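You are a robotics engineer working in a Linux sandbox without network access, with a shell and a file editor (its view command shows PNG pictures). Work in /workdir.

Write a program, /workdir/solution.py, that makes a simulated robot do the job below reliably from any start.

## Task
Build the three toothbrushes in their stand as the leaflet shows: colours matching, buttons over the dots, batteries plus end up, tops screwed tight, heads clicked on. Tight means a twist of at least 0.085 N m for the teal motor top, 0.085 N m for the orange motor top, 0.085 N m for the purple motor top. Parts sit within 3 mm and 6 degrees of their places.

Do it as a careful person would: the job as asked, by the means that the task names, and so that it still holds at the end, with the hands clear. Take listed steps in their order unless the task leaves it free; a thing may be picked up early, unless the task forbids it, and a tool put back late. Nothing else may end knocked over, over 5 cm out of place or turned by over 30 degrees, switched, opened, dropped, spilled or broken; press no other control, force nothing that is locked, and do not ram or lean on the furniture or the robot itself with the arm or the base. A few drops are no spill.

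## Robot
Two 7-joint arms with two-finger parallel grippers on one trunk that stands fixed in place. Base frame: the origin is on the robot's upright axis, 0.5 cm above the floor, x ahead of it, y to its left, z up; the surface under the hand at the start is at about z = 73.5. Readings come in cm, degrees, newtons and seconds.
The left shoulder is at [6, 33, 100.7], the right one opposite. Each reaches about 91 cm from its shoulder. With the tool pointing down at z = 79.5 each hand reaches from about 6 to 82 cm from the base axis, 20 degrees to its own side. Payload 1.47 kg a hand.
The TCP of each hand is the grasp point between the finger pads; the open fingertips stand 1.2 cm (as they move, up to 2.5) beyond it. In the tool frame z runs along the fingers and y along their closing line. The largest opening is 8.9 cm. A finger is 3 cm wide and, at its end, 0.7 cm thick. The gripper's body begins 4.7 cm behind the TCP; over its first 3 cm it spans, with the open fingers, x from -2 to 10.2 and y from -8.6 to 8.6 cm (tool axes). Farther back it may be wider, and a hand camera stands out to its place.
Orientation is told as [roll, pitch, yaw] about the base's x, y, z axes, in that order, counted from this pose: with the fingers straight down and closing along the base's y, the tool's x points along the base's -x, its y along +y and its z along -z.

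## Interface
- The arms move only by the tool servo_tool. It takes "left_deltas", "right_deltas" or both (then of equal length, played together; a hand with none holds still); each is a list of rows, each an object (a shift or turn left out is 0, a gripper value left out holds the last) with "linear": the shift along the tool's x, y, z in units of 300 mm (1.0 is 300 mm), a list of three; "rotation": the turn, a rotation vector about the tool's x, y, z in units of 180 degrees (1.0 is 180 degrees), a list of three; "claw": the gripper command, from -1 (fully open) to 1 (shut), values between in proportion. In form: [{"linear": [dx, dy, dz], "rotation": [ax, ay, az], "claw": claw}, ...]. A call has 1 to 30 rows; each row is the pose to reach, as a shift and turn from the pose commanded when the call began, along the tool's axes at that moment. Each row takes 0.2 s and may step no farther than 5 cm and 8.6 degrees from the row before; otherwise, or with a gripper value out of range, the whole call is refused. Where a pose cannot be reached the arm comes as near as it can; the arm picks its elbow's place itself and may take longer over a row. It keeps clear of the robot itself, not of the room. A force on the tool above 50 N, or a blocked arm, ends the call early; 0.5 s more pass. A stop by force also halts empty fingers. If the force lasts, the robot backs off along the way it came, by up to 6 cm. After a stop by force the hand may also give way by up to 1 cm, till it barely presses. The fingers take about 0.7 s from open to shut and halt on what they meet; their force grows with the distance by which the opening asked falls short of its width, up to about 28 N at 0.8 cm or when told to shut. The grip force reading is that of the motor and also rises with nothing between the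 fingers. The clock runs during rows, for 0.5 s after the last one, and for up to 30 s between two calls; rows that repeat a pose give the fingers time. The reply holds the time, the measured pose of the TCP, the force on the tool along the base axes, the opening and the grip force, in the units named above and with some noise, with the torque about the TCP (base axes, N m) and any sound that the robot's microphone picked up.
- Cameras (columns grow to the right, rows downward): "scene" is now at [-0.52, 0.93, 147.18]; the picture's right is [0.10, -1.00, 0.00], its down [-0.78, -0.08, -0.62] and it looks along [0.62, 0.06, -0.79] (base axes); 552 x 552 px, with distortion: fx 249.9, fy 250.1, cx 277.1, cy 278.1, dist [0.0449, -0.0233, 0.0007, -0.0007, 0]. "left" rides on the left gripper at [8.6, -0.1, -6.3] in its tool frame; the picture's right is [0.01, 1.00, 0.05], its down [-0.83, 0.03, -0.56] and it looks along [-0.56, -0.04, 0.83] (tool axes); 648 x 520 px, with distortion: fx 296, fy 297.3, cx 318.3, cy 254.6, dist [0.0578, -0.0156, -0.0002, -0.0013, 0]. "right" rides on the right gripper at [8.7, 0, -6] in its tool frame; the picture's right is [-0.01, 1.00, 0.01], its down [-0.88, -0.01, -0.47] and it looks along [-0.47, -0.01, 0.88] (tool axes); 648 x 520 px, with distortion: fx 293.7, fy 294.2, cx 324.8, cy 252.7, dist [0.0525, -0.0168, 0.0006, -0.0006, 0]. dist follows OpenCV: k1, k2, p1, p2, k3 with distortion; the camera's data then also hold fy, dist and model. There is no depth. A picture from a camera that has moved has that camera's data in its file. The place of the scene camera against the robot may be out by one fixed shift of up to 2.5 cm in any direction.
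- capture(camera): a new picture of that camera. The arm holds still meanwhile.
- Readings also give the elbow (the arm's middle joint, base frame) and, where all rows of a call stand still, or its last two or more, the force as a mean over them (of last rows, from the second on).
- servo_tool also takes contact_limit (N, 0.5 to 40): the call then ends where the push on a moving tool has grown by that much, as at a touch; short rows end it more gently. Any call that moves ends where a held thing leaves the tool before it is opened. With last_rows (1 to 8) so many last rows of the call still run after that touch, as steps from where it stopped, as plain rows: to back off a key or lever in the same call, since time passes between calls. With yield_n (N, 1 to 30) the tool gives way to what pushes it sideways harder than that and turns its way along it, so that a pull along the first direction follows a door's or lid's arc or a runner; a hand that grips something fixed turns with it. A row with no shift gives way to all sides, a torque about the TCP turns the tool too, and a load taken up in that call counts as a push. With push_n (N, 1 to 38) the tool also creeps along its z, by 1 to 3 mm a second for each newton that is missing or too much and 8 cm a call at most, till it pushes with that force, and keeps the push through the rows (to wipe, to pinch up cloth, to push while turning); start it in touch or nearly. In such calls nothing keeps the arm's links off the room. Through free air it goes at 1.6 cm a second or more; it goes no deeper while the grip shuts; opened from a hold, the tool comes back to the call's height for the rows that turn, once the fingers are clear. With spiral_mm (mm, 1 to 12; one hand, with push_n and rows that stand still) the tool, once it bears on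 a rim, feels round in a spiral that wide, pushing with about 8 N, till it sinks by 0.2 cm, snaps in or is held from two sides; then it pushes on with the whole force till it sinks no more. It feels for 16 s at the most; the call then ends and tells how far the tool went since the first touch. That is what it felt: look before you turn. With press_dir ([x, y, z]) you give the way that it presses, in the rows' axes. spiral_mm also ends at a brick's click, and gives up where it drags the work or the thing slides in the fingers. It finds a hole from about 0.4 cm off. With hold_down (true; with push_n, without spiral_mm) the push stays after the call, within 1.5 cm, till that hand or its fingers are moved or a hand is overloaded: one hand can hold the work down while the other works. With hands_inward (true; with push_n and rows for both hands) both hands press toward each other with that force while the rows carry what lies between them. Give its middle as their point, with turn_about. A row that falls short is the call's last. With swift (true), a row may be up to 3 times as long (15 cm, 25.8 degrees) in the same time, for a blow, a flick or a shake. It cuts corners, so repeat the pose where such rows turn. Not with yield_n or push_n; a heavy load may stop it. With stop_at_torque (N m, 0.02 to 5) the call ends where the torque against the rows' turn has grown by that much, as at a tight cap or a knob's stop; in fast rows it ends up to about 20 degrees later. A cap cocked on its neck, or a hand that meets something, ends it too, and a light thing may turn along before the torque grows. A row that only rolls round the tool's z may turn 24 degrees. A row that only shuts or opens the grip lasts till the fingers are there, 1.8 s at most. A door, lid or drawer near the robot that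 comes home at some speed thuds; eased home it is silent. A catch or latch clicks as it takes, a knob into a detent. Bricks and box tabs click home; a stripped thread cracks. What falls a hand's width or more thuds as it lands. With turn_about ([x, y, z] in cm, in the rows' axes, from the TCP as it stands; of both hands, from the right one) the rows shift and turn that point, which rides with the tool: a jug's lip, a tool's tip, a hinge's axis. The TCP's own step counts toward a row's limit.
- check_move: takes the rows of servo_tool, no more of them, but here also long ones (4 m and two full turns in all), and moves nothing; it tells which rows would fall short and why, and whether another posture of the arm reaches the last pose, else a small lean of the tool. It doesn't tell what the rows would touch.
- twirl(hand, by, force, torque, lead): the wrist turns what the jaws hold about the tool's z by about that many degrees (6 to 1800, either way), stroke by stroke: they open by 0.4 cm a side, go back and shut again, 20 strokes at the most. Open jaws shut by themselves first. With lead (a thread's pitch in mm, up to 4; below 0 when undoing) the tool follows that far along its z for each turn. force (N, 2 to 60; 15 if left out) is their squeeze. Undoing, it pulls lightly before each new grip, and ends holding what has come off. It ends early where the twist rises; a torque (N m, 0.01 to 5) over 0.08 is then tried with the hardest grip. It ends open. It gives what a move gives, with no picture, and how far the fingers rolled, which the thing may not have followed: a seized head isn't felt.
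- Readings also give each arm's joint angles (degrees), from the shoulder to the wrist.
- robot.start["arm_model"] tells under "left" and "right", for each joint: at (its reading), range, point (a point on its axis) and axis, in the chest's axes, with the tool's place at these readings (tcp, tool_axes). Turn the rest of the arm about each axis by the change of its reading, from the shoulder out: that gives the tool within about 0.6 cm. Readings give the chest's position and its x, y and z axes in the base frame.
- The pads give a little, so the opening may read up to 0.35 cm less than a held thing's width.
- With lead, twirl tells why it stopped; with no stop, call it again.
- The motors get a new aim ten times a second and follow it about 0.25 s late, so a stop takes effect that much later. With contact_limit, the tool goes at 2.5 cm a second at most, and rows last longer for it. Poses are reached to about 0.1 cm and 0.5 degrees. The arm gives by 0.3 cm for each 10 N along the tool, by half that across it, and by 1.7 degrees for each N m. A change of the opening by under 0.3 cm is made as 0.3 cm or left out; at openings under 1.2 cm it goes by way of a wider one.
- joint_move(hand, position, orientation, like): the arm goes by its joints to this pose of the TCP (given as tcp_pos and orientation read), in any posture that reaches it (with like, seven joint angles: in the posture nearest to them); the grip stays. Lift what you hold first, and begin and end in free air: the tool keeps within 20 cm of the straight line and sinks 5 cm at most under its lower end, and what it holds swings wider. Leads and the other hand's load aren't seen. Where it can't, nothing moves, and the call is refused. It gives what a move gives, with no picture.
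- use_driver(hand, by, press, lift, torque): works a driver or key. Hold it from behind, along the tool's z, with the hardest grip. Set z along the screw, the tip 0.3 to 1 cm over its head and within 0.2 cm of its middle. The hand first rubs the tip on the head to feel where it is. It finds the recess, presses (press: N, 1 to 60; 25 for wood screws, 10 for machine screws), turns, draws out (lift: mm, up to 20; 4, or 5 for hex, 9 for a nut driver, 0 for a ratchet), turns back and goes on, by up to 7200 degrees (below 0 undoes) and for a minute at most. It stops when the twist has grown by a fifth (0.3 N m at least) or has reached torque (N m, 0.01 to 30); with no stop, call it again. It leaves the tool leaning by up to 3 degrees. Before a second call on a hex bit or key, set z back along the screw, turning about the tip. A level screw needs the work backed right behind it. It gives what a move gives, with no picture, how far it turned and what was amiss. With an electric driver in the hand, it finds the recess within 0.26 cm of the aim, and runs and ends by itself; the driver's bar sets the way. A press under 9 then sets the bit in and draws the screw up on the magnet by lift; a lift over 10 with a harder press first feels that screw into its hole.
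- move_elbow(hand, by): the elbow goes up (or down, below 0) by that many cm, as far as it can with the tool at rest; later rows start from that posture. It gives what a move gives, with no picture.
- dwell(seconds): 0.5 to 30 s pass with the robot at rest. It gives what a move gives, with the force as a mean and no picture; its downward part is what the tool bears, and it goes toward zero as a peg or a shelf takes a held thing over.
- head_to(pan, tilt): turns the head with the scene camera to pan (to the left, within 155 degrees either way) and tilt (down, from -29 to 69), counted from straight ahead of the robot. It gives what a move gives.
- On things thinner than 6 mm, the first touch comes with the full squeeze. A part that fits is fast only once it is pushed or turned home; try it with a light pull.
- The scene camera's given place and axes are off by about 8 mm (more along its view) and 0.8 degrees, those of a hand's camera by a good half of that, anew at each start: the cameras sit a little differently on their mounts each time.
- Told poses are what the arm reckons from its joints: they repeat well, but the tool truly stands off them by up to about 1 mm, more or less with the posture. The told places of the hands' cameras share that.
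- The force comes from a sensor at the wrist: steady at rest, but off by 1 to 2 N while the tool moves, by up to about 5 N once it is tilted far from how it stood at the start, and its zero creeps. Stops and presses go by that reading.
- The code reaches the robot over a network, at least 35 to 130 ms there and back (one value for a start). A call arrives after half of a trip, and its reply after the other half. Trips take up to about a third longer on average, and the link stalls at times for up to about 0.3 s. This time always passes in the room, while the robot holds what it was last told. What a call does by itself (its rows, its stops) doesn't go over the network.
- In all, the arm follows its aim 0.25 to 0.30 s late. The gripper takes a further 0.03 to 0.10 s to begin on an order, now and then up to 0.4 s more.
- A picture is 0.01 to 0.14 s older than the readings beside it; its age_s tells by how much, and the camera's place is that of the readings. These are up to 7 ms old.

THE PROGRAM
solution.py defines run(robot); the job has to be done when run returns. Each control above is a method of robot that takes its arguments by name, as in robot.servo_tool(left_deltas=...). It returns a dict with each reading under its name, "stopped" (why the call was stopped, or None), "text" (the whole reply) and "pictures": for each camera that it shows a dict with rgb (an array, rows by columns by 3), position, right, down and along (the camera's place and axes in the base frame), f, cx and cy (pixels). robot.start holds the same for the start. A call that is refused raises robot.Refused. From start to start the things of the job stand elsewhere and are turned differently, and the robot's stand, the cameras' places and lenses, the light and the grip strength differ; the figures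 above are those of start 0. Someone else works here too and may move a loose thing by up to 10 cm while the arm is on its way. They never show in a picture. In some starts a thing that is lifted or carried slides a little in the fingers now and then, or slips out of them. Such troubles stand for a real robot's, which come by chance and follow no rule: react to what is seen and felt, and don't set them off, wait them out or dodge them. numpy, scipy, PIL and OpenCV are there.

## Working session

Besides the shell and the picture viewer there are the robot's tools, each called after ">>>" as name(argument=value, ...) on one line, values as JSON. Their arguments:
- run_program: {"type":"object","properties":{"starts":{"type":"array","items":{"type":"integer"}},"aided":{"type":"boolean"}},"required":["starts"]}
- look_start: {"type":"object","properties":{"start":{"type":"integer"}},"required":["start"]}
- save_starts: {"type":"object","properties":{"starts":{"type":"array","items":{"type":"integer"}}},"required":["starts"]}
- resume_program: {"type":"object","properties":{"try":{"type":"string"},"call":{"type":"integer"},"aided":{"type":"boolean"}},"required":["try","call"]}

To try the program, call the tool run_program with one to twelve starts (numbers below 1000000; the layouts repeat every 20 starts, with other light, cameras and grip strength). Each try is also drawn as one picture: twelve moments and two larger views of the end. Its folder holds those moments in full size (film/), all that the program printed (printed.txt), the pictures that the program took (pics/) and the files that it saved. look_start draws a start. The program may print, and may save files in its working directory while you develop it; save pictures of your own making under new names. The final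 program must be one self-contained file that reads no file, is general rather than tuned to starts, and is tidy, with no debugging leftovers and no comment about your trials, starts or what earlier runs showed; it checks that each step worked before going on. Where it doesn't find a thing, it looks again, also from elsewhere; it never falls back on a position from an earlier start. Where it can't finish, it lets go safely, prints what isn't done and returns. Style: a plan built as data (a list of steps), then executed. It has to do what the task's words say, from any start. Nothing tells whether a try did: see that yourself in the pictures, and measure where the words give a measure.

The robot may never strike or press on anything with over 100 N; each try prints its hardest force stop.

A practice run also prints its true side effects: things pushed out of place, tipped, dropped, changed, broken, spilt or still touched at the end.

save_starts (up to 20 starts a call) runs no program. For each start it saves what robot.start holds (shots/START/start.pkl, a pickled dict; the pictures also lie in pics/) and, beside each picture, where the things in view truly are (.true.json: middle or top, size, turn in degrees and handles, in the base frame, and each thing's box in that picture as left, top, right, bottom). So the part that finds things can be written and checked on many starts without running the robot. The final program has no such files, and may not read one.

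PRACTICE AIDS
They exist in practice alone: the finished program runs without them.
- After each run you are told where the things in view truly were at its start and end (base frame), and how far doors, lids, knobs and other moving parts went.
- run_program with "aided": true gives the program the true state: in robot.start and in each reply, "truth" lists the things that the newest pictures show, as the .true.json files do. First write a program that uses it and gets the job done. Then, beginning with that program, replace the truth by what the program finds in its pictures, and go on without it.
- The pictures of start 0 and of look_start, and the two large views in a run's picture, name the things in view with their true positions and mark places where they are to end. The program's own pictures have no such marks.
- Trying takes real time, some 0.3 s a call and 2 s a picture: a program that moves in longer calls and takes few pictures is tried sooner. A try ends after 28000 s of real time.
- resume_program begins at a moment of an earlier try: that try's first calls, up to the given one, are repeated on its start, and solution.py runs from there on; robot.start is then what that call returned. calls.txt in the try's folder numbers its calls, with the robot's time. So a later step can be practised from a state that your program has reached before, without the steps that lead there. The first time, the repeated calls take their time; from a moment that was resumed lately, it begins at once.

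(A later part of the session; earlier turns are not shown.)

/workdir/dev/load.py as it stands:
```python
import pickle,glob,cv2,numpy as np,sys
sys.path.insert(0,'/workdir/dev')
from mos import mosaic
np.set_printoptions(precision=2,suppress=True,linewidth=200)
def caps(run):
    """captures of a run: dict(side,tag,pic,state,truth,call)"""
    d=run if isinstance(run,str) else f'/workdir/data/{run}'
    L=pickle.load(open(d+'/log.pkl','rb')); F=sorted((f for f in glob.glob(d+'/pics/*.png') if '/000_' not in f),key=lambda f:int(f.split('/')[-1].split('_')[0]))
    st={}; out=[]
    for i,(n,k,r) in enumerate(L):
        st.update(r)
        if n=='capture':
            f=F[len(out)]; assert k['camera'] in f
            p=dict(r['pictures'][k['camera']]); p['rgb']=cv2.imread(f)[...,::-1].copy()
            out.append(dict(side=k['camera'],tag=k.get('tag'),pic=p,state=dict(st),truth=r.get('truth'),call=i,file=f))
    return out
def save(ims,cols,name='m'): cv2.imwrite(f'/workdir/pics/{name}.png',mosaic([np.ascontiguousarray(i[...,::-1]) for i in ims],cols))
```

>>> run_program(starts=[200,201,202,203,204,205,206,207,208,209,210,211], aided=false)

```text
start 200: the program ran to its end; ended at 1272 s after 770 calls; force stops 0; side effects: none; picture: runs/029_start200/film.png
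truly, at the start (base frame, cm): toothbrush stand middle [58.6, 8.7, 75.3], turned -81.0 degrees; teal toothbrush handle middle [43.6, 8.9, 77.1], turned 4.0 degrees; toothbrush battery middle [61.6, 34.9, 76.0], turned -151.0 degrees; orange toothbrush handle middle [68.9, 23.9, 77.1], turned -70.0 degrees; toothbrush battery middle [67.5, 42.7, 76.0], turned 0.0 degrees; purple toothbrush handle middle [37.8, 19.2, 77.1], turned 69.0 degrees; toothbrush battery middle [70.6, 6.8, 76.0], turned -31.0 degrees; teal motor top middle [75.4, -26.8, 74.6], turned 76.0 degrees; teal brush head middle [63.1, -15.0, 78.0], turned -80.0 degrees; orange motor top middle [70.0, 16.1, 74.7], turned 131.0 degrees; orange brush head middle [63.4, -10.0, 78.0], turned -90.0 degrees; purple motor top middle [55.6, -28.7, 74.7], turned -143.0 degrees; purple brush head middle [65.0, -21.3, 78.0], turned -99.0 degrees; peg block middle [63.9, -15.7, 74.7], turned -85.0 degrees; battery block middle [54.0, 34.7, 74.4], turned -73.0 degrees
truly, at the end (base frame, cm): toothbrush stand middle [58.6, 8.6, 75.3], turned -82.0 degrees; teal toothbrush handle middle [57.9, 15.9, 78.7], turned -82.0 degrees; orange toothbrush handle middle [59.0, 8.7, 78.7], turned -81.0 degrees; purple toothbrush handle middle [60.1, 1.5, 78.7], turned -83.0 degrees; teal motor top middle [57.9, 15.9, 84.2], turned 55.0 degrees; teal brush head middle [57.7, 15.9, 88.8], turned -81.0 degrees; orange motor top middle [59.0, 8.7, 84.2], turned 82.0 degrees; orange brush head middle [58.8, 8.7, 88.8], turned -81.0 degrees; purple motor top middle [60.1, 1.5, 84.2], turned 108.0 degrees; purple brush head middle [59.9, 1.4, 88.8], turned -81.0 degrees; battery block middle [54.0, 34.7, 74.4], turned -73.0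 degrees
All done.

start 201: the program ran to its end; ended at 1265 s after 809 calls; force stops 0; side effects: none; picture: runs/029_start201/film.png
truly, at the start (base frame, cm): toothbrush stand middle [56.6, 14.8, 76.3], turned 167.0 degrees; teal toothbrush handle middle [45.9, 35.9, 78.2], turned -178.0 degrees; toothbrush battery middle [54.4, 46.2, 77.0], turned 26.0 degrees; orange toothbrush handle middle [69.2, 27.3, 78.2], turned 119.0 degrees; toothbrush battery middle [37.7, 19.9, 77.0], turned 50.0 degrees; purple toothbrush handle middle [42.0, -4.6, 78.2], turned -76.0 degrees; toothbrush battery middle [40.4, 27.2, 77.0], turned 9.0 degrees; teal motor top middle [60.1, 5.2, 75.7], turned -105.0 degrees; teal brush head middle [48.3, -18.1, 79.1], turned -102.0 degrees; orange motor top middle [49.8, -4.5, 75.7], turned 166.0 degrees; orange brush head middle [46.5, -26.6, 79.1], turned -106.0 degrees; purple motor top middle [66.4, -33.3, 75.7], turned 47.0 degrees; purple brush head middle [45.2, -23.4, 79.1], turned -107.0 degrees; peg block middle [46.6, -21.7, 75.7], turned -110.0 degrees; battery block middle [55.5, 33.6, 75.4], turned -100.0 degrees
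truly, at the end (base frame, cm): toothbrush stand middle [56.7, 14.8, 76.3], turned 167.0 degrees; teal toothbrush handle middle [63.9, 12.7, 79.8], turned 168.0 degrees; orange toothbrush handle middle [56.6, 14.4, 79.8], turned 168.0 degrees; purple toothbrush handle middle [49.4, 16.1, 79.8], turned 167.0 degrees; teal motor top middle [63.9, 12.7, 85.4], turned -29.0 degrees; teal brush head middle [64.0, 12.9, 90.1], turned 167.0 degrees; orange motor top middle [56.6, 14.4, 85.4], turned 150.0 degrees; orange brush head middle [56.7, 14.6, 90.1], turned 166.0 degrees; purple motor top middle [49.4, 16.1, 85.4], turned 150.0 degrees; purple brush head middle [49.4, 16.3, 90.1], turned 167.0 degrees; battery block middle [55.5, 33.6, 75.4], turned -100.0 degrees; peg block middle [46.6, -21.7, 75.7], turned -110.0 degrees
All done.

start 202: the program ran to its end; ended at 1226 s after 784 calls; force stops 0; side effects: none; picture: runs/029_start202/film.png
truly, at the start (base frame, cm): toothbrush stand middle [56.9, -9.4, 75.0], turned 178.0 degrees; teal toothbrush handle middle [33.1, -3.5, 76.8], turned -103.0 degrees; toothbrush battery middle [40.2, 6.6, 75.7], turned -43.0 degrees; orange toothbrush handle middle [41.3, -26.9, 76.8], turned -54.0 degrees; toothbrush battery middle [38.7, -5.8, 75.7], turned 120.0 degrees; purple toothbrush handle middle [58.8, 23.8, 76.8], turned -54.0 degrees; toothbrush battery middle [54.1, 21.3, 75.7], turned -39.0 degrees; teal motor top middle [58.4, -42.3, 74.3], turned 82.0 degrees; teal brush head middle [46.5, -42.6, 77.8], turned -114.0 degrees; orange motor top middle [51.1, -28.1, 74.3], turned 176.0 degrees; orange brush head middle [44.7, -45.4, 77.8], turned -101.0 degrees; purple motor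 top middle [47.9, -56.8, 74.3], turned 136.0 degrees; purple brush head middle [47.2, -35.5, 77.8], turned -91.0 degrees; peg block middle [47.4, -40.4, 74.5], turned -103.0 degrees; battery block middle [55.1, 6.5, 74.1], turned 135.0 degrees; leaflet middle [81.2, -14.6, 86.4], turned -95.0 degrees
truly, at the end (base frame, cm): toothbrush stand middle [56.9, -9.4, 75.0], turned 177.0 degrees; teal toothbrush handle middle [64.3, -10.1, 78.4], turned 178.0 degrees; orange toothbrush handle middle [56.9, -9.8, 78.4], turned 178.0 degrees; purple toothbrush handle middle [49.5, -9.5, 78.4], turned 178.0 degrees; toothbrush battery middle [64.3, -10.1, 80.8], turned -73.0 degrees; teal motor top middle [64.3, -10.1, 84.0], turned 82.0 degrees; teal brush head middle [64.3, -9.9, 88.7], turned 178.0 degrees; orange motor top middle [56.9, -9.8, 84.0], turned 49.0 degrees; orange brush head middle [57.0, -9.6, 88.7], turned 177.0 degrees; purple motor top middle [49.5, -9.5, 84.0], turned 73.0 degrees; purple brush head middle [49.5, -9.2, 88.7], turned 177.0 degrees; peg block middle [47.4, -40.4, 74.5], turned -103.0 degrees
All done.

start 203: the program ran to its end; ended at 1382 s after 913 calls; force stops 0; side effects: none; picture: runs/029_start203/film.png
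truly, at the start (base frame, cm): toothbrush stand middle [53.3, -8.6, 75.1], turned -14.0 degrees; teal toothbrush handle middle [52.0, 13.5, 76.8], turned -5.0 degrees; toothbrush battery middle [77.3, 26.4, 75.7], turned 139.0 degrees; orange toothbrush handle middle [48.1, 34.2, 76.8], turned 156.0 degrees; toothbrush battery middle [45.7, 19.0, 75.7], turned -175.0 degrees; purple toothbrush handle middle [76.2, 22.0, 76.8], turned -155.0 degrees; toothbrush battery middle [71.4, 10.8, 75.7], turned 158.0 degrees; teal motor top middle [39.6, -35.0, 74.4], turned 174.0 degrees; teal brush head middle [60.9, -21.0, 77.7], turned -126.0 degrees; orange motor top middle [45.0, -28.3, 74.5], turned 148.0 degrees; orange brush head middle [59.6, -25.0, 77.7], turned -128.0 degrees; purple motor top middle [76.5, -11.7, 74.5], turned 142.0 degrees; purple brush head middle [55.7, -28.7, 77.7], turned -127.0 degrees; peg block middle [58.8, -27.0, 74.5], turned -123.0 degrees; battery block middle [65.7, 21.7, 74.2], turned -54.0 degrees
truly, at the end (base frame, cm): toothbrush stand middle [53.3, -8.6, 75.1], turned -14.0 degrees; teal toothbrush handle middle [46.5, -6.5, 78.4], turned -14.0 degrees; orange toothbrush handle middle [53.4, -8.3, 78.4], turned -14.0 degrees; purple toothbrush handle middle [60.2, -10.0, 78.4], turned -15.0 degrees; teal motor top middle [46.5, -6.5, 83.7], turned 141.0 degrees; teal brush head middle [46.5, -6.7, 88.1], turned -16.0 degrees; orange motor top middle [53.4, -8.3, 83.7], turned 153.0 degrees; orange brush head middle [53.3, -8.5, 88.1], turned -15.0 degrees; purple motor top middle [60.2, -10.0, 83.7], turned -149.0 degrees; purple brush head middle [60.2, -10.2, 88.1], turned -15.0 degrees; peg block middle [58.8,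 -27.0, 74.5], turned -123.0 degrees
Could not stand the orange brush's handle in its socket: the arm stopped (left hand): the held thing left the tool; the commanded pose is now the measured one.
Could not stand the orange brush's handle in its socket: the arm stopped (left hand): the held thing left the tool; the commanded pose is now the measured one.
All done.

start 204: the program ran to its end; ended at 1358 s after 828 calls; force stops 0; side effects: none; picture: runs/029_start204/film.png
truly, at the start (base frame, cm): toothbrush stand middle [47.4, -4.5, 76.6], turned 101.0 degrees; teal toothbrush handle middle [63.2, -16.4, 78.6], turned 119.0 degrees; toothbrush battery middle [66.0, 0.4, 77.4], turned -125.0 degrees; orange toothbrush handle middle [50.9, 25.2, 78.6], turned -35.0 degrees; toothbrush battery middle [70.0, 23.7, 77.4], turned 94.0 degrees; purple toothbrush handle middle [61.6, 7.5, 78.6], turned 41.0 degrees; toothbrush battery middle [59.8, 36.3, 77.4], turned 87.0 degrees; teal motor top middle [42.2, -37.4, 75.9], turned 172.0 degrees; teal brush head middle [51.2, -24.5, 79.6], turned -87.0 degrees; orange motor top middle [44.6, -26.3, 75.9], turned 171.0 degrees; orange brush head middle [57.7, -34.5, 79.6], turned -36.0 degrees; purple motor top middle [71.9, -16.5, 75.9], turned -97.0 degrees; purple brush head middle [52.7, -29.8, 79.6], turned -69.0 degrees; peg block middle [54.8, -29.7, 76.0], turned -74.0 degrees; battery block middle [62.6, 22.9, 75.6], turned -65.0 degrees
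truly, at the end (base frame, cm): toothbrush stand middle [47.4, -4.5, 76.6], turned 101.0 degrees; teal toothbrush handle middle [48.5, -12.3, 80.3], turned 101.0 degrees; orange toothbrush handle middle [47.0, -4.5, 80.3], turned 101.0 degrees; purple toothbrush handle middle [45.5, 3.3, 80.3], turned 100.0 degrees; teal motor top middle [48.5, -12.3, 86.4], turned -82.0 degrees; teal brush head middle [48.8, -12.3, 91.4], turned 101.0 degrees; orange motor top middle [47.0, -4.5, 86.4], turned -90.0 degrees; orange brush head middle [47.2, -4.5, 91.4], turned 100.0 degrees; purple motor top middle [45.5, 3.3, 86.4], turned -153.0 degrees; purple brush head middle [45.7, 3.4, 91.4], turned 100.0 degrees; peg block middle [54.8, -29.7, 76.0], turned -74.0 degrees
All done.

start 205: the program ran to its end; ended at 1319 s after 798 calls; force stops 0; side effects: none; picture: runs/029_start205/film.png
truly, at the start (base frame, cm): toothbrush stand middle [34.1, -11.9, 74.9], turned -52.0 degrees; teal toothbrush handle middle [43.6, 26.6, 76.8], turned -9.0 degrees; toothbrush battery middle [31.6, 31.8, 75.6], turned -45.0 degrees; orange toothbrush handle middle [32.5, 19.0, 76.8], turned -7.0 degrees; toothbrush battery middle [25.6, 11.5, 75.6], turned 179.0 degrees; purple toothbrush handle middle [36.3, 24.2, 76.8], turned -38.0 degrees; toothbrush battery middle [37.5, 16.1, 75.6], turned 80.0 degrees; teal motor top middle [32.7, -31.0, 74.2], turned -135.0 degrees; teal brush head middle [51.2, -28.1, 77.7], turned -113.0 degrees; orange motor top middle [53.9, -4.1, 74.2], turned -127.0 degrees; orange brush head middle [53.1, -25.5, 77.7], turned -108.0 degrees; purple motor top middle [53.1, -15.7, 74.2], turned -110.0 degrees; purple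 brush head middle [51.3, -31.6, 77.7], turned -131.0 degrees; peg block middle [51.4, -28.2, 74.2], turned -113.0 degrees; battery block middle [54.1, 16.4, 73.9], turned -81.0 degrees; leaflet middle [72.5, 1.5, 86.3], turned -90.0 degrees
truly, at the end (base frame, cm): toothbrush stand middle [34.2, -11.9, 74.9], turned -52.0 degrees; teal toothbrush handle middle [29.7, -5.5, 78.5], turned -51.0 degrees; orange toothbrush handle middle [34.5, -11.6, 78.5], turned -52.0 degrees; purple toothbrush handle middle [39.2, -17.7, 78.5], turned -54.0 degrees; teal motor top middle [29.7, -5.5, 84.3], turned -9.0 degrees; teal brush head middle [29.6, -5.6, 89.2], turned -51.0 degrees; orange motor top middle [34.5, -11.6, 84.3], turned -80.0 degrees; orange brush head middle [34.3, -11.7, 89.2], turned -52.0 degrees; purple motor top middle [39.2, -17.7, 84.3], turned -55.0 degrees; purple brush head middle [39.0, -17.8, 89.2], turned -52.0 degrees; peg block middle [51.4, -28.2, 74.2], turned -113.0 degrees
All done.

start 206: the program ran to its end; ended at 1221 s after 791 calls; force stops 0; side effects: none; picture: runs/029_start206/film.png
truly, at the start (base frame, cm): toothbrush stand middle [36.5, 1.4, 75.8], turned 104.0 degrees; teal toothbrush handle middle [52.0, 37.6, 77.7], turned -158.0 degrees; toothbrush battery middle [48.6, 4.7, 76.5], turned 96.0 degrees; orange toothbrush handle middle [50.8, -2.3, 77.7], turned -151.0 degrees; toothbrush battery middle [39.9, 27.9, 76.5], turned 18.0 degrees; purple toothbrush handle middle [54.1, -5.7, 77.7], turned 137.0 degrees; toothbrush battery middle [45.9, -5.1, 76.5], turned -157.0 degrees; teal motor top middle [49.5, -18.8, 75.2], turned -132.0 degrees; teal brush head middle [60.1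, -22.6, 78.7], turned -88.0 degrees; orange motor top middle [48.6, 12.0, 75.2], turned 15.0 degrees; orange brush head middle [60.0, -12.5, 78.7], turned -93.0 degrees; purple motor top middle [55.2, -36.1, 75.2], turned 47.0 degrees; purple brush head middle [61.6, -15.2, 78.7], turned -88.0 degrees; battery block middle [51.3, 23.6, 74.9], turned -85.0 degrees; peg block middle [61.7, -18.1, 75.3], turned -89.0 degrees; leaflet middle [80.8, -11.5, 87.3], turned -77.0 degrees
truly, at the end (base frame, cm): toothbrush stand middle [36.5, 1.4, 75.8], turned 104.0 degrees; teal toothbrush handle middle [37.9, -5.9, 79.3], turned 105.0 degrees; orange toothbrush handle middle [36.2, 1.3, 79.3], turned 105.0 degrees; purple toothbrush handle middle [34.4, 8.5, 79.3], turned 105.0 degrees; teal motor top middle [37.9, -5.9, 84.9], turned -168.0 degrees; teal brush head middle [38.1, -5.8, 89.5], turned 103.0 degrees; orange motor top middle [36.2, 1.3, 84.9], turned -173.0 degrees; orange brush head middle [36.4, 1.4, 89.5], turned 103.0 degrees; purple motor top middle [34.4, 8.5, 84.9], turned -167.0 degrees; purple brush head middle [34.7, 8.6, 89.5], turned 105.0 degrees; battery block middle [51.3, 23.6, 74.9], turned -85.0 degrees
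Could not set the purple brush's top on: joint_move was refused: it found no way there; nothing moved.
All done.

start 207: the program ran to its end; ended at 1319 s after 810 calls; force stops 0; side effects: none; picture: runs/029_start207/film.png
truly, at the start (base frame, cm): toothbrush stand middle [57.9, 1.8, 76.1], turned 69.0 degrees; teal toothbrush handle middle [41.9, 18.4, 77.9], turned -100.0 degrees; toothbrush battery middle [52.8, 23.2, 76.8], turned 96.0 degrees; orange toothbrush handle middle [46.4, 3.5, 77.9], turned 137.0 degrees; toothbrush battery middle [41.2, 28.1, 76.8], turned 128.0 degrees; purple toothbrush handle middle [67.6, 1.6, 77.9], turned 8.0 degrees; toothbrush battery middle [70.3, 29.5, 76.8], turned -13.0 degrees; teal motor top middle [58.7, -32.5, 75.5], turned -149.0 degrees; teal brush head middle [76.8, -11.9, 78.8], turned -117.0 degrees; orange motor top middle [59.5, -16.0, 75.5], turned -163.0 degrees; orange brush head middle [72.9, -22.1, 78.8], turned -107.0 degrees; purple motor top middle [51.1, -26.2, 75.5], turned -44.0 degrees; purple brush head middle [75.5, -14.8, 78.8], turned -119.0 degrees; battery block middle [53.8, 29.8, 75.2], turned -34.0 degrees
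truly, at the end (base frame, cm): toothbrush stand middle [57.9, 1.8, 76.1], turned 69.0 degrees; teal toothbrush handle middle [54.9, -4.9, 79.5], turned 69.0 degrees; orange toothbrush handle middle [57.5, 1.9, 79.5], turned 70.0 degrees; purple toothbrush handle middle [60.1, 8.7, 79.5], turned 70.0 degrees; teal motor top middle [54.9, -4.9, 85.1], turned 14.0 degrees; teal brush head middle [55.1, -5.0, 89.6], turned 68.0 degrees; orange motor top middle [57.5, 1.9, 85.1], turned -97.0 degrees; orange brush head middle [57.8, 1.8, 89.6], turned 68.0 degrees; purple motor top middle [60.1, 8.7, 85.1], turned -125.0 degrees; purple brush head middle [60.3, 8.6, 89.6], turned 69.0 degrees; battery block middle [53.8, 29.8, 75.2], turned -34.0 degrees
All done.

start 208: the program ran to its end; ended at 1319 s after 789 calls; force stops 0; side effects: none; picture: runs/029_start208/film.png
truly, at the start (base frame, cm): toothbrush stand middle [61.0, -3.1, 74.9], turned -61.0 degrees; teal toothbrush handle middle [44.8, 9.5, 76.7], turned 51.0 degrees; toothbrush battery middle [35.3, 17.1, 75.6], turned 47.0 degrees; orange toothbrush handle middle [49.2, 11.2, 76.7], turned 28.0 degrees; toothbrush battery middle [63.4, 10.6, 75.6], turned -39.0 degrees; purple toothbrush handle middle [38.3, -6.0, 76.7], turned -60.0 degrees; toothbrush battery middle [46.8, -6.3, 75.6], turned 91.0 degrees; teal motor top middle [53.4, -16.7, 74.3], turned -76.0 degrees; teal brush head middle [53.6, -23.0, 77.7], turned -79.0 degrees; orange motor top middle [72.8, -43.2, 74.3], turned 84.0 degrees; orange brush head middle [59.5, -31.4, 77.7], turned -71.0 degrees; purple motor top middle [42.6, -38.1, 74.3], turned -71.0 degrees; purple brush head middle [58.5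, -27.4, 77.7], turned -54.0 degrees; peg block middle [57.5, -28.8, 74.4], turned -70.0 degrees; battery block middle [64.9, 23.9, 75.5], turned -76.0 degrees
truly, at the end (base frame, cm): toothbrush stand middle [61.0, -3.2, 74.9], turned -62.0 degrees; teal toothbrush handle middle [58.0, 3.4, 78.2], turned -61.0 degrees; orange toothbrush handle middle [61.4, -3.0, 78.2], turned -62.0 degrees; purple toothbrush handle middle [64.8, -9.3, 78.2], turned -61.0 degrees; teal motor top middle [58.0, 3.4, 83.7], turned 11.0 degrees; teal brush head middle [57.8, 3.3, 88.2], turned -62.0 degrees; orange motor top middle [61.4, -3.0, 83.7], turned 61.0 degrees; orange brush head middle [61.2, -3.1, 88.2], turned -61.0 degrees; purple motor top middle [64.8, -9.3, 83.7], turned 61.0 degrees; purple brush head middle [64.6, -9.5, 88.2], turned -62.0 degrees; peg block middle [57.5, -28.8, 74.4], turned -70.0 degrees
All done.

start 209: the program ran to its end; ended at 1352 s after 828 calls; force stops 0; side effects: none; picture: runs/029_start209/film.png
truly, at the start (base frame, cm): toothbrush stand middle [62.0, 0.1, 75.4], turned -92.0 degrees; teal toothbrush handle middle [81.4, -0.1, 77.3], turned -2.0 degrees; toothbrush battery middle [76.0, 9.4, 76.1], turned 100.0 degrees; orange toothbrush handle middle [38.6, 28.2, 77.3], turned 73.0 degrees; toothbrush battery middle [44.3, -4.8, 76.1], turned -159.0 degrees; purple toothbrush handle middle [75.4, -4.9, 77.3], turned -39.0 degrees; toothbrush battery middle [49.1, 1.5, 76.1], turned -97.0 degrees; teal motor top middle [61.3, -41.2, 74.7], turned -60.0 degrees; teal brush head middle [70.8, -17.4, 78.2], turned -65.0 degrees; orange motor top middle [51.0, -8.0, 74.8], turned 17.0 degrees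; orange brush head middle [70.8, -20.8, 78.2], turned -62.0 degrees; purple motor top middle [55.3, -18.2, 74.8], turned -9.0 degrees; purple brush head middle [74.3, -22.3, 78.2], turned -81.0 degrees; battery block middle [62.0, 26.4, 74.5], turned -84.0 degrees; peg block middle [72.6, -19.4, 74.8], turned -76.0 degrees
truly, at the end (base frame, cm): toothbrush stand middle [62.0, 0.1, 75.4], turned -92.0 degrees; teal toothbrush handle middle [62.7, 7.6, 78.9], turned -92.0 degrees; orange toothbrush handle middle [62.4, 0.1, 78.9], turned -93.0 degrees; toothbrush battery middle [62.2, -7.4, 81.3], turned 158.0 degrees; purple toothbrush handle middle [62.2, -7.5, 78.9], turned -91.0 degrees; teal motor top middle [62.7, 7.6, 84.6], turned -72.0 degrees; teal brush head middle [62.5, 7.6, 89.3], turned -92.0 degrees; orange motor top middle [62.4, 0.1, 84.6], turned -99.0 degrees; orange brush head middle [62.2, 0.1, 89.3], turned -92.0 degrees; purple motor top middle [62.2, -7.5, 84.6], turned -11.0 degrees; purple brush head middle [61.9, -7.4, 89.3], turned -92.0 degrees
All done.

start 210: the program ran to its end; ended at 1155 s after 736 calls; force stops 0; side effects: none; picture: runs/029_start210/film.png
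truly, at the start (base frame, cm): toothbrush stand middle [45.6, -10.2, 75.9], turned 72.0 degrees; teal toothbrush handle middle [66.9, 41.2, 77.7], turned -179.0 degrees; toothbrush battery middle [47.1, 29.9, 76.6], turned 7.0 degrees; orange toothbrush handle middle [58.3, 30.7, 77.7], turned -132.0 degrees; toothbrush battery middle [70.6, 6.2, 76.6], turned -152.0 degrees; purple toothbrush handle middle [62.0, 5.2, 77.7], turned -145.0 degrees; toothbrush battery middle [68.2, 10.8, 76.6], turned -18.0 degrees; teal motor top middle [58.1, -10.8, 75.3], turned 70.0 degrees; teal brush head middle [56.0, -34.2, 78.7], turned -126.0 degrees; orange motor top middle [32.6, -18.4, 75.3], turned 91.0 degrees; orange brush head middle [57.0, -28.7, 78.7], turned -127.0 degrees; purple motor top middle [60.2, -5.3, 75.3], turned -8.0 degrees; purple brush head middle [60.6, -24.1, 78.7], turned -117.0 degrees; battery block middle [65.0, 21.5, 75.0], turned -139.0 degrees; peg block middle [56.9, -29.9, 75.4], turned -115.0 degrees
truly, at the end (base frame, cm): toothbrush stand middle [45.6, -10.2, 75.9], turned 71.0 degrees; teal toothbrush handle middle [42.9, -16.9, 79.3], turned 71.0 degrees; orange toothbrush handle middle [45.3, -10.0, 79.3], turned 71.0 degrees; purple toothbrush handle middle [47.6, -3.2, 79.3], turned 71.0 degrees; teal motor top middle [42.9, -16.9, 84.8], turned 179.0 degrees; teal brush head middle [43.2, -17.0, 89.4], turned 71.0 degrees; orange motor top middle [45.3, -10.0, 84.8], turned -133.0 degrees; orange brush head middle [45.5, -10.1, 89.3], turned 71.0 degrees; purple motor top middle [47.6, -3.2, 84.8], turned -1.0 degrees; purple brush head middle [47.8, -3.2, 89.3], turned 71.0 degrees; peg block middle [56.9, -29.9, 75.4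], turned -115.0 degrees
All done.

start 211: the program ran to its end; ended at 1429 s after 881 calls; force stops 0; side effects: none; picture: runs/029_start211/film.png
truly, at the start (base frame, cm): toothbrush stand middle [61.6, -7.0, 76.1], turned -18.0 degrees; teal toothbrush handle middle [86.4, 5.5, 78.0], turned 66.0 degrees; toothbrush battery middle [69.0, 27.3, 76.9], turned -72.0 degrees; orange toothbrush handle middle [64.4, 31.8, 78.0], turned -24.0 degrees; toothbrush battery middle [64.6, 3.2, 76.9], turned 129.0 degrees; purple toothbrush handle middle [57.4, 21.8, 78.0], turned 67.0 degrees; toothbrush battery middle [70.5, 15.6, 76.9], turned -35.0 degrees; teal motor top middle [82.3, -35.9, 75.5], turned -101.0 degrees; teal brush head middle [62.2, -27.5, 79.0], turned -125.0 degrees; orange motor top middle [51.1, -31.9, 75.5], turned 157.0 degrees; orange brush head middle [64.7, -21.5, 79.0], turned -123.0 degrees; purple motor top middle [74.6, -20.4, 75.5], turned -159.0 degrees; purple brush head middle [59.1, -30.3, 79.0], turned -118.0 degrees; peg block middle [62.7, -25.0, 75.6], turned -127.0 degrees
truly, at the end (base frame, cm): toothbrush stand middle [61.7, -7.0, 76.1], turned -19.0 degrees; teal toothbrush handle middle [54.8, -4.2, 79.6], turned -17.0 degrees; orange toothbrush handle middle [61.9, -6.6, 79.6], turned -20.0 degrees; purple toothbrush handle middle [68.9, -8.9, 79.6], turned -21.0 degrees; teal motor top middle [54.8, -4.2, 85.2], turned -100.0 degrees; teal brush head middle [54.7, -4.4, 89.9], turned -19.0 degrees; orange motor top middle [61.9, -6.6, 85.2], turned 135.0 degrees; orange brush head middle [61.8, -6.8, 89.9], turned -19.0 degrees; purple motor top middle [68.9, -8.9, 85.2], turned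 135.0 degrees; purple brush head middle [68.9, -9.2, 89.9], turned -18.0 degrees
All done.
```

View /workdir/runs/029_start203/film.png

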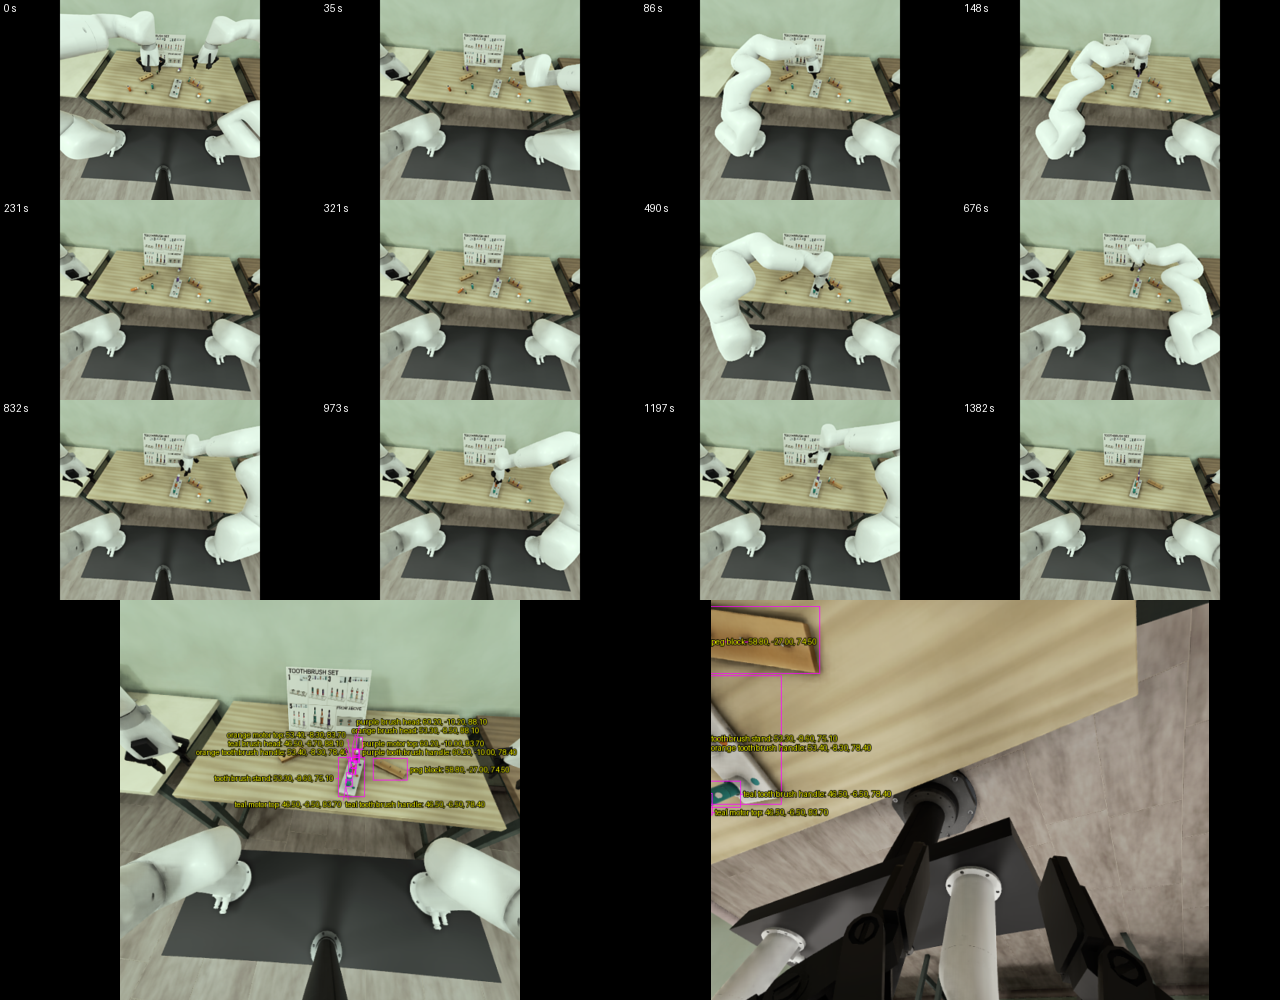

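```bash
cd /workdir && ls runs/029_start203 && grep -n -i "left the tool\|stopped" runs/029_start203/calls.txt | head -10; head -5 runs/029_start203/calls.txt | cut -c1-300; echo; grep -n -i "refus" runs/029_start206/calls.txt | cut -c1-300 | head; df -h /workdir | tail -1
```

```text
calls.txt
film
film.png
pics
printed.txt
solution.py
1 2.2 s joint_move
2 4.5 s joint_move
3 5.9 s servo_tool
4 9.6 s joint_move
5 10.7 s dwell

/dev/vda        252G  8.7G   73G  11% /
```

```bash
cd /workdir && sed -n 125,270p runs/029_start203/calls.txt | awk '{printf "%s:%s:%s  ", $1,$2,$4} END{print ""}'; ls runs/029_start203/pics | grep png | sed -n 34,80p | tr '\n' ' '
```

```text
125:186.9:joint_move  126:188.0:dwell  127:188.1:capture  128:191.4:servo_tool  129:192.6:servo_tool  130:193.7:dwell  131:193.8:capture  132:195.8:servo_tool  133:196.7:joint_move  134:197.7:servo_tool  135:199.4:servo_tool  136:200.4:servo_tool  137:201.2:servo_tool  138:203.3:joint_move  139:204.5:servo_tool  140:205.6:dwell  141:205.7:capture  142:207.7:joint_move  143:208.8:dwell  144:208.9:capture  145:210.3:servo_tool  146:212.1:joint_move  147:213.8:joint_move  148:214.9:dwell  149:215.0:capture  150:217.0:joint_move  151:218.1:dwell  152:218.2:capture  153:219.5:joint_move  154:220.6:dwell  155:220.7:capture  156:222.2:joint_move  157:223.3:dwell  158:223.3:capture  159:225.3:joint_move  160:226.4:dwell  161:226.5:capture  162:228.7:joint_move  163:229.8:dwell  164:229.9:capture  165:231.5:joint_move  166:232.5:servo_tool  167:233.7:joint_move  168:234.8:dwell  169:234.9:capture  170:236.8:joint_move  171:237.9:dwell  172:238.0:capture  173:239.3:joint_move  174:240.4:dwell  175:240.5:capture  176:242.0:joint_move  177:243.1:dwell  178:243.2:capture  179:245.1:joint_move  180:246.2:dwell  181:246.3:capture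  182:247.7:joint_move  183:248.8:dwell  184:248.9:capture  185:252.4:joint_move  186:255.0:joint_move  187:257.2:servo_tool  188:258.3:dwell  189:258.4:capture  190:261.3:joint_move  191:262.4:dwell  192:262.5:capture  193:267.5:joint_move  194:268.6:dwell  195:268.7:capture  196:271.7:servo_tool  197:272.8:joint_move  198:273.7:joint_move  199:274.8:dwell  200:274.8:capture  201:278.3:servo_tool  202:279.4:servo_tool  203:280.5:dwell  204:280.6:capture  205:282.6:servo_tool  206:283.6:joint_move  207:285.8:joint_move  208:286.7:servo_tool  209:288.5:servo_tool  210:289.6:servo_tool  211:290.4:servo_tool  212:293.1:joint_move  213:294.2:servo_tool  214:295.3:dwell  215:295.4:capture  216:297.5:joint_move  217:298.6:dwell  218:298.7:capture  219:299.9:servo_tool  220:301.6:joint_move  221:303.2:joint_move  222:304.3:dwell  223:304.4:capture  224:306.3:joint_move  225:307.4:dwell  226:307.5:capture  227:308.8:joint_move  228:310.0:dwell  229:310.1:capture  230:311.4:joint_move  231:312.5:dwell  232:312.6:capture  233:314.5:joint_move  234:315.6:dwell  235:315.7:capture  236:317.1:joint_move  237:318.2:dwell  238:318.3:capture  239:320.2:joint_move  240:321.2:servo_tool  241:323.2:joint_move  242:324.4:dwell  243:324.5:capture  244:326.5:joint_move  245:327.6:dwell  246:327.7:capture  247:329.0:joint_move  248:330.1:dwell  249:330.2:capture  250:331.5:joint_move  251:332.6:dwell  252:332.7:capture  253:334.6:joint_move  254:335.7:dwell  255:335.8:capture  256:337.2:joint_move  257:338.3:dwell  258:338.4:capture  259:341.8:joint_move  260:343.6:joint_move  261:345.0:servo_tool  262:346.1:dwell  263:346.2:capture  264:349.3:joint_move  265:350.4:dwell  266:350.5:capture  267:355.5:joint_move  268:356.6:dwell  269:356.7:capture  270:361.5:servo_tool  
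133_left.png 136_left.png 139_left.png 143_left.png 146_left.png 151_left.png 155_left.png 166_left.png 170_left.png 175_left.png 178_left.png 182_left.png 185_left.png 188_left.png 191_left.png 197_right.png 200_right.png 203_right.png 206_right.png 210_right.png 213_right.png 219_left.png 222_left.png 225_left.png 231_left.png 235_left.png 248_left.png 251_left.png 257_left.png 260_left.png 263_left.png 266_left.png 269_left.png 272_left.png 278_right.png 281_right.png 284_right.png 287_right.png 290_right.png 294_right.png 299_left.png 302_left.png 306_left.png 311_left.png 315_left.png 323_left.png 335_left.png 
```

```bash
cd /workdir && ls runs/029_start203/pics | grep png | tr '\n' ' ' | cut -c1-1200; echo; grep -n capture runs/029_start203/calls.txt | head -70 | awk -F'[: ]' '{printf "%s ", $2}'
```

```text
000_left.png 000_right.png 000_scene.png 007_left.png 011_left.png 014_left.png 018_left.png 021_left.png 025_left.png 031_right.png 034_right.png 038_right.png 041_right.png 045_right.png 048_right.png 052_right.png 055_right.png 059_right.png 063_right.png 066_right.png 070_right.png 076_left.png 080_left.png 083_left.png 087_left.png 090_left.png 094_left.png 099_left.png 103_left.png 106_left.png 111_left.png 116_left.png 123_left.png 133_left.png 136_left.png 139_left.png 143_left.png 146_left.png 151_left.png 155_left.png 166_left.png 170_left.png 175_left.png 178_left.png 182_left.png 185_left.png 188_left.png 191_left.png 197_right.png 200_right.png 203_right.png 206_right.png 210_right.png 213_right.png 219_left.png 222_left.png 225_left.png 231_left.png 235_left.png 248_left.png 251_left.png 257_left.png 260_left.png 263_left.png 266_left.png 269_left.png 272_left.png 278_right.png 281_right.png 284_right.png 287_right.png 290_right.png 294_right.png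 299_left.png 302_left.png 306_left.png 311_left.png 315_left.png 323_left.png 335_left.png 338_left.png 341_left.png 345_left.png 350_left.png 356_left.png 365_left.png 368_left.png 371_left.png 374_left.png 377_left.png 382_

6 9 12 15 18 21 26 29 32 35 38 41 44 47 50 53 56 59 64 67 70 73 76 79 83 86 89 93 97 103 111 114 117 120 123 127 131 141 144 149 152 155 158 161 164 169 172 175 178 181 184 189 192 195 200 204 215 218 223 226 229 232 235 238 243 246 249 252 255 258 
```

```bash
cd /workdir && python3 - <<'E'
import cv2,numpy as np
ims=[cv2.imread(f'runs/029_start203/pics/{n}.png') for n in ['151_left','155_left','231_left','235_left','311_left','315_left']]
cv2.imwrite('pics/m.png',np.vstack([np.hstack(ims[:2]),np.hstack(ims[2:4]),np.hstack(ims[4:])]))
E
```

```text
(no output)
```

View /workdir/pics/m.png

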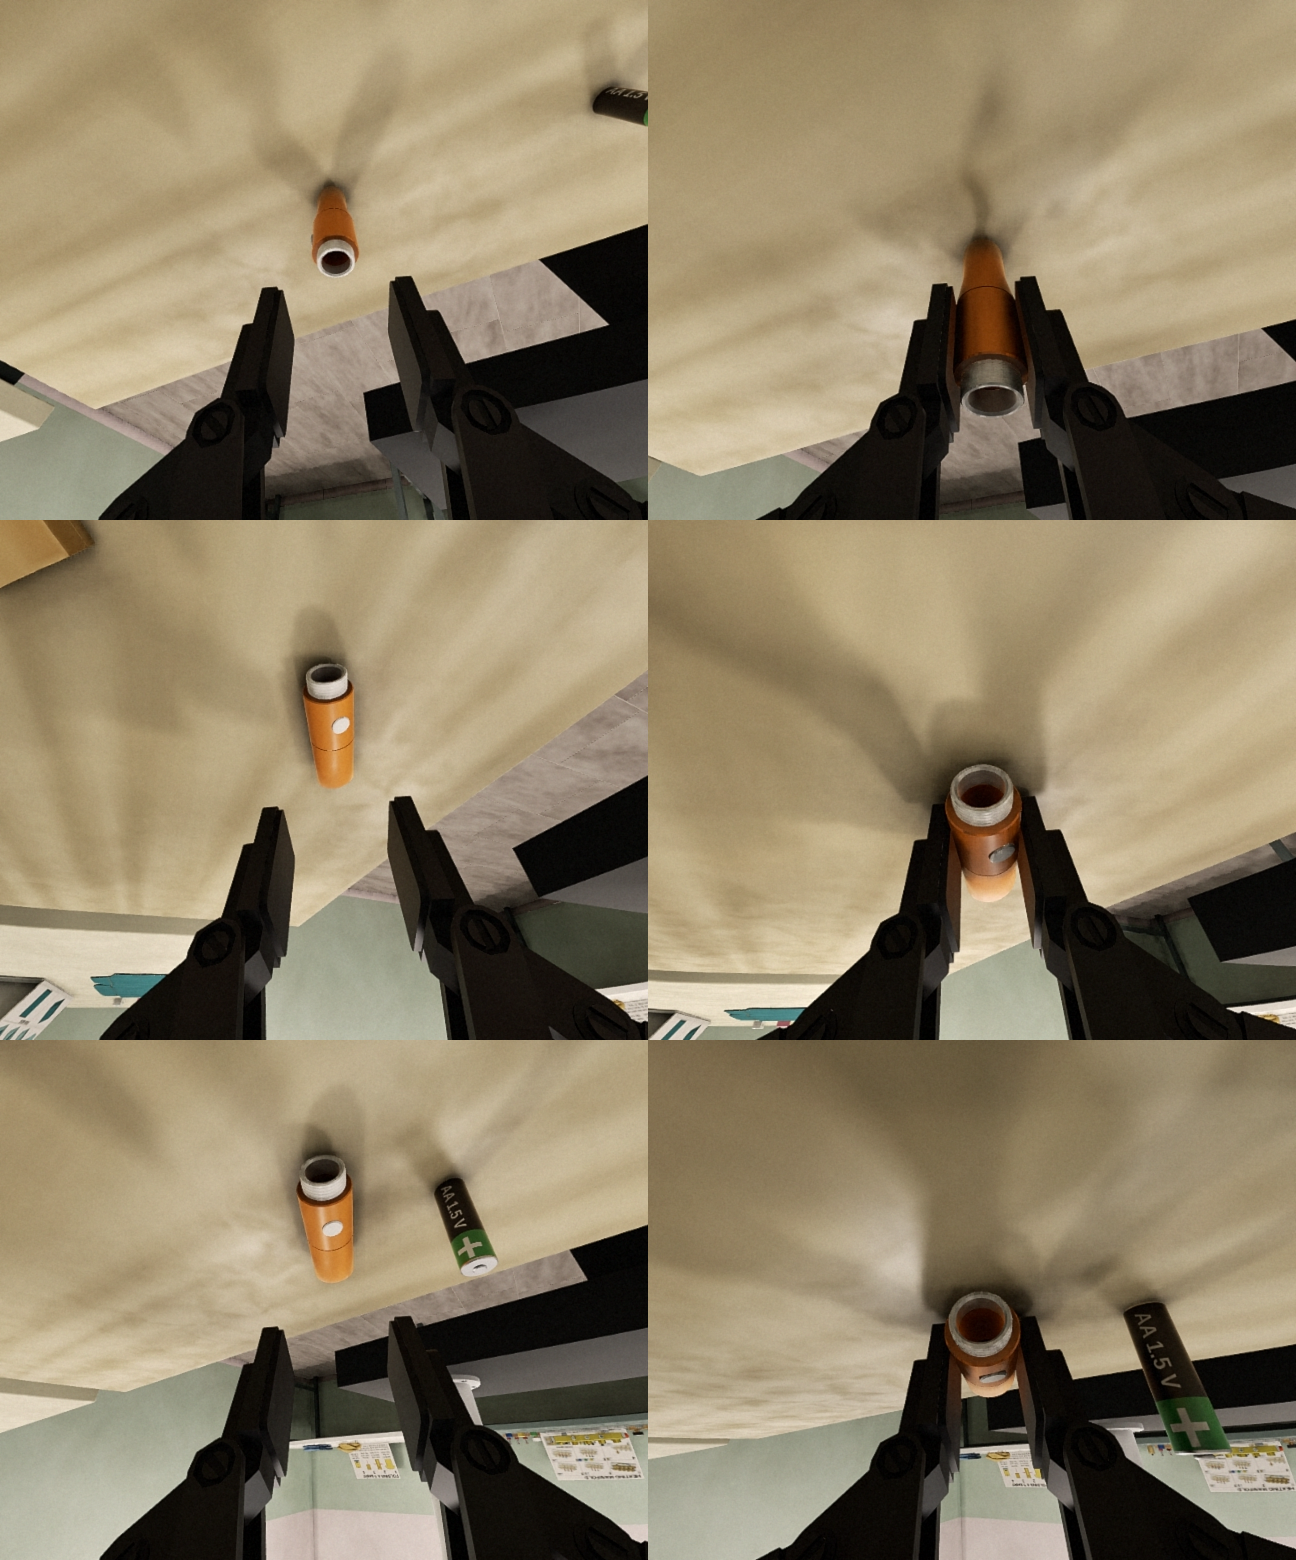

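```bash
cd /workdir && cp solution.py data/final_029.py && cat dev/env.py | head -90; ./dg 028_start147 850 870 200 | tail -20; ls runs/028_start147/pics | grep png | tail -8; ls runs/028_start154/pics | grep png | tail -8
```

```text
from load import *
import glob as _g
for _f in sorted(_g.glob('/workdir/src/[0-8]*.py')): exec(compile(open(_f).read(),_f,'exec'))
def dbg(*a):
    if ECHO: print(*a)
ECHO=[]
def versus(*a): return ""
versus_stand=versus
class FakeArm:
    def __init__(s,side): s.side=side; s.mount=np.eye(4); s.zoom=1.; s.table=None
def views(run):
    arms={h:FakeArm(h) for h in('left','right')}; V=[]
    for c in caps(run):
        a=arms[c['side']]; st=c['state']
        a.pose=frame(Rotation.from_euler('xyz',st[a.side+'_orientation'],degrees=True).as_matrix(),st[a.side+'_tcp_pos'])@DOWN; a.gap=st[a.side+'_finger_gap']
        v=View(c['pic'],a); v.tag=c['tag']; v.truth=c['truth']; v.call=c['call']; V.append(v)
    return arms,V
def things(V):
    T={}
    for v in V:
        for t in v.truth or []: T[t['name'],tuple(t['centre']) if t['name']=='toothbrush battery' else 0]=t
    return list(T.values())
def thing(V,name): return [t for t in things(V) if t['name']==name][-1]
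def tpose(t): return shift(*t['centre'][:2],t['foot_top_z'][0])@turn(z=t['yaw'])
import warnings; warnings.filterwarnings('ignore')
def calibrated(s):
    arms,V=views(s); st=[]
    for side,a in arms.items():
        C=[v for v in V if v.arm is a and not(s==7 and v.tag=='survey')]; t=thing(C,'toothbrush stand'); sc=t['size'][0]/23
        D0={c:np.array([i*7.5,-2.4,1.6]) for c,i in zip(COLOURS,(-1,0,1))}
        O=[(v,D0[c],v.project(m)) for v,c,m in round_marks(C,t['foot_top_z'][0]+1.6,.05) if norm(m-apply(tpose(t),sc*D0[c]))<2.2]
        def f(x):
            a.mount=shift(*x[:3])@turn(*x[3:6]); P=tpose(t)@shift(*x[6:9])@turn(z=x[9])
            return np.r_[np.concatenate([v.project(apply(P,(sc+x[10]/100)*d))-uv for v,d,uv in O]),x[:6]/[.5,.5,1.4,.5,.5,.5]]
        r=least_squares(f,np.zeros(11),loss='cauchy',f_scale=1); f(r.x); a.cal=r.x; a.rms=np.median(abs(r.fun)); a.table=t['foot_top_z'][0]+r.x[8]; st.append(sc+r.x[10]/100)
    return arms,V,np.mean(st+[sc,sc])
def shape(kind,colour,sc,S=None): return [(colour if f=='paint' else f,sc*p) for f,p in (S or SHAPES)[kind]]
def truepart(t,sc,table):
    kind=t['name'].split()[-1]; colour=t['name'].split()[0] if kind!='battery' else 'green'
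    if kind=='top': P=shift(*t['centre'])@turn(z=t['yaw'])@turn(y=t['tilt'])@shift(z=-2.7*sc)
    else: P=shift(*t['centre'][:2],table+(1.2*sc if kind=='head' else 0))@turn(z=t['yaw'])@shift(y=.2*(kind=='head'))
    return kind,colour,P
def overlay(v,pieces,P,size=330,margin=14,found=True):
    W=placed(pieces,P); px=v.project(np.vstack([p for _,p in W])); lo=px.min(0)-margin; hi=px.max(0)+margin; k=size/(hi-lo).max(); o=(lo+hi)/2-size/k/2
    im=cv2.warpAffine(v.rgb,np.array([[k,0,-o[0]*k],[0,k,-o[1]*k]]),(size,size),flags=cv2.INTER_CUBIC)
    p,n,sig=visible_edges(v,W)
    for q,sg in zip((v.project(p)-o)*k,sig): cv2.circle(im,tuple(np.int32(q*16)),14,(255,255,0) if sg in PAINTS else (255,0,0),-1,cv2.LINE_AA,4)
    return im
def closesets(V):
    G={}
    for v in V:
        if isinstance(v.tag,tuple): G.setdefault((v.tag[0],tuple(v.tag[1])),[]).append(v)
    return [([t for t in things(V) if t['name']==n and tuple(t['centre'])==c][0],vs) for (n,c),vs in G.items()]
def world(s):
    arms,V=views(s); d,m=pickle.load(open(f'/tmp/w{s}.pkl','rb')); w=World(); w.found=d.pop('parts'); w.__dict__.update(d)
    for h in arms: arms[h].mount=m[h]
    return w,arms,V
def runworld(run,call):
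    """world at the checkpoint at or before call, and the run's views"""
    d=_g.glob(f'/workdir/runs/{run}*')[0]; arms,V=views(d); ck=pickle.load(open(d+'/ck.pkl','rb'))
    words,dd,m=pickle.loads(ck[max(k for k in ck if k<=call)]); w=World(); P=dd.pop('parts'); w.__dict__.update(dd)
    for k,p in w.parts.items(): p.__dict__.update(P[k])
    arms['left'].mount,arms['right'].mount=m
    return w,{v.call:v for v in V}
def calls(run,a,b):
    L=pickle.load(open(_g.glob(f'/workdir/runs/{run}*')[0]+'/log.pkl','rb'))
    for i in range(a,b+1):
        n,k,r=L[i]; h='left' if 'left' in str(k) else 'right' if 'right' in str(k) else h
        rows=k.get(h+'_deltas'); print(i,n,(len(rows),np.array(rows[-1].get('linear',[0]))*30,np.array(rows[-1].get('rotation',[0]))*180) if rows else '',{x:y for x,y in k.items() if x in('contact_limit','push_n','spiral_mm')},[r.get(h+'_'+x) for x in('tcp_pos','orientation','wrist_force')],r.get('t'),(r.get('stopped') or r.get('refused') or '')[:200],r.get('heard') or '')
def assembler(run,call):
    d=_g.glob(f'/workdir/runs/{run}*')[0]; L=pickle.load(open(d+'/log.pkl','rb')); st={}
    for e in L[:call+1]: st.update(e[2])
    class R: Refused=Exception; start=st
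    A=Assembler(R); ck=pickle.load(open(d+'/ck.pkl','rb')); w=A.world
    words,dd,m=pickle.loads(ck[max(k for k in ck if k<=call)]); P=dd.pop('parts'); w.__dict__.update(dd)
    for k,p in w.parts.items(): p.__dict__.update(P[k])
    for a,x in zip(A.arms,m): a.mount=x
    return A,w,L
[859 1278s] search purple head 0 12 0.79 ERR[ 0.13  0.02 -0.27] yaw 41.2 tilt 91.0/101
[866 1292s] confirm purple head 2 0.64 0.85 ASKEW moved [-0.3  -0.06  0.97] [-6.39 -8.98 -2.14] ERR[-0.03  0.02  0.06] yaw 40.4 tilt 102.0/101
[866 1292s] SETBACK no hand can take the purple head
938_right.png
941_right.png
948_right.png
951_right.png
954_right.png
958_right.png
965_right.png
968_right.png
932_right.png
936_right.png
943_left.png
947_left.png
954_left.png
965_left.png
968_left.png
974_right.png
```

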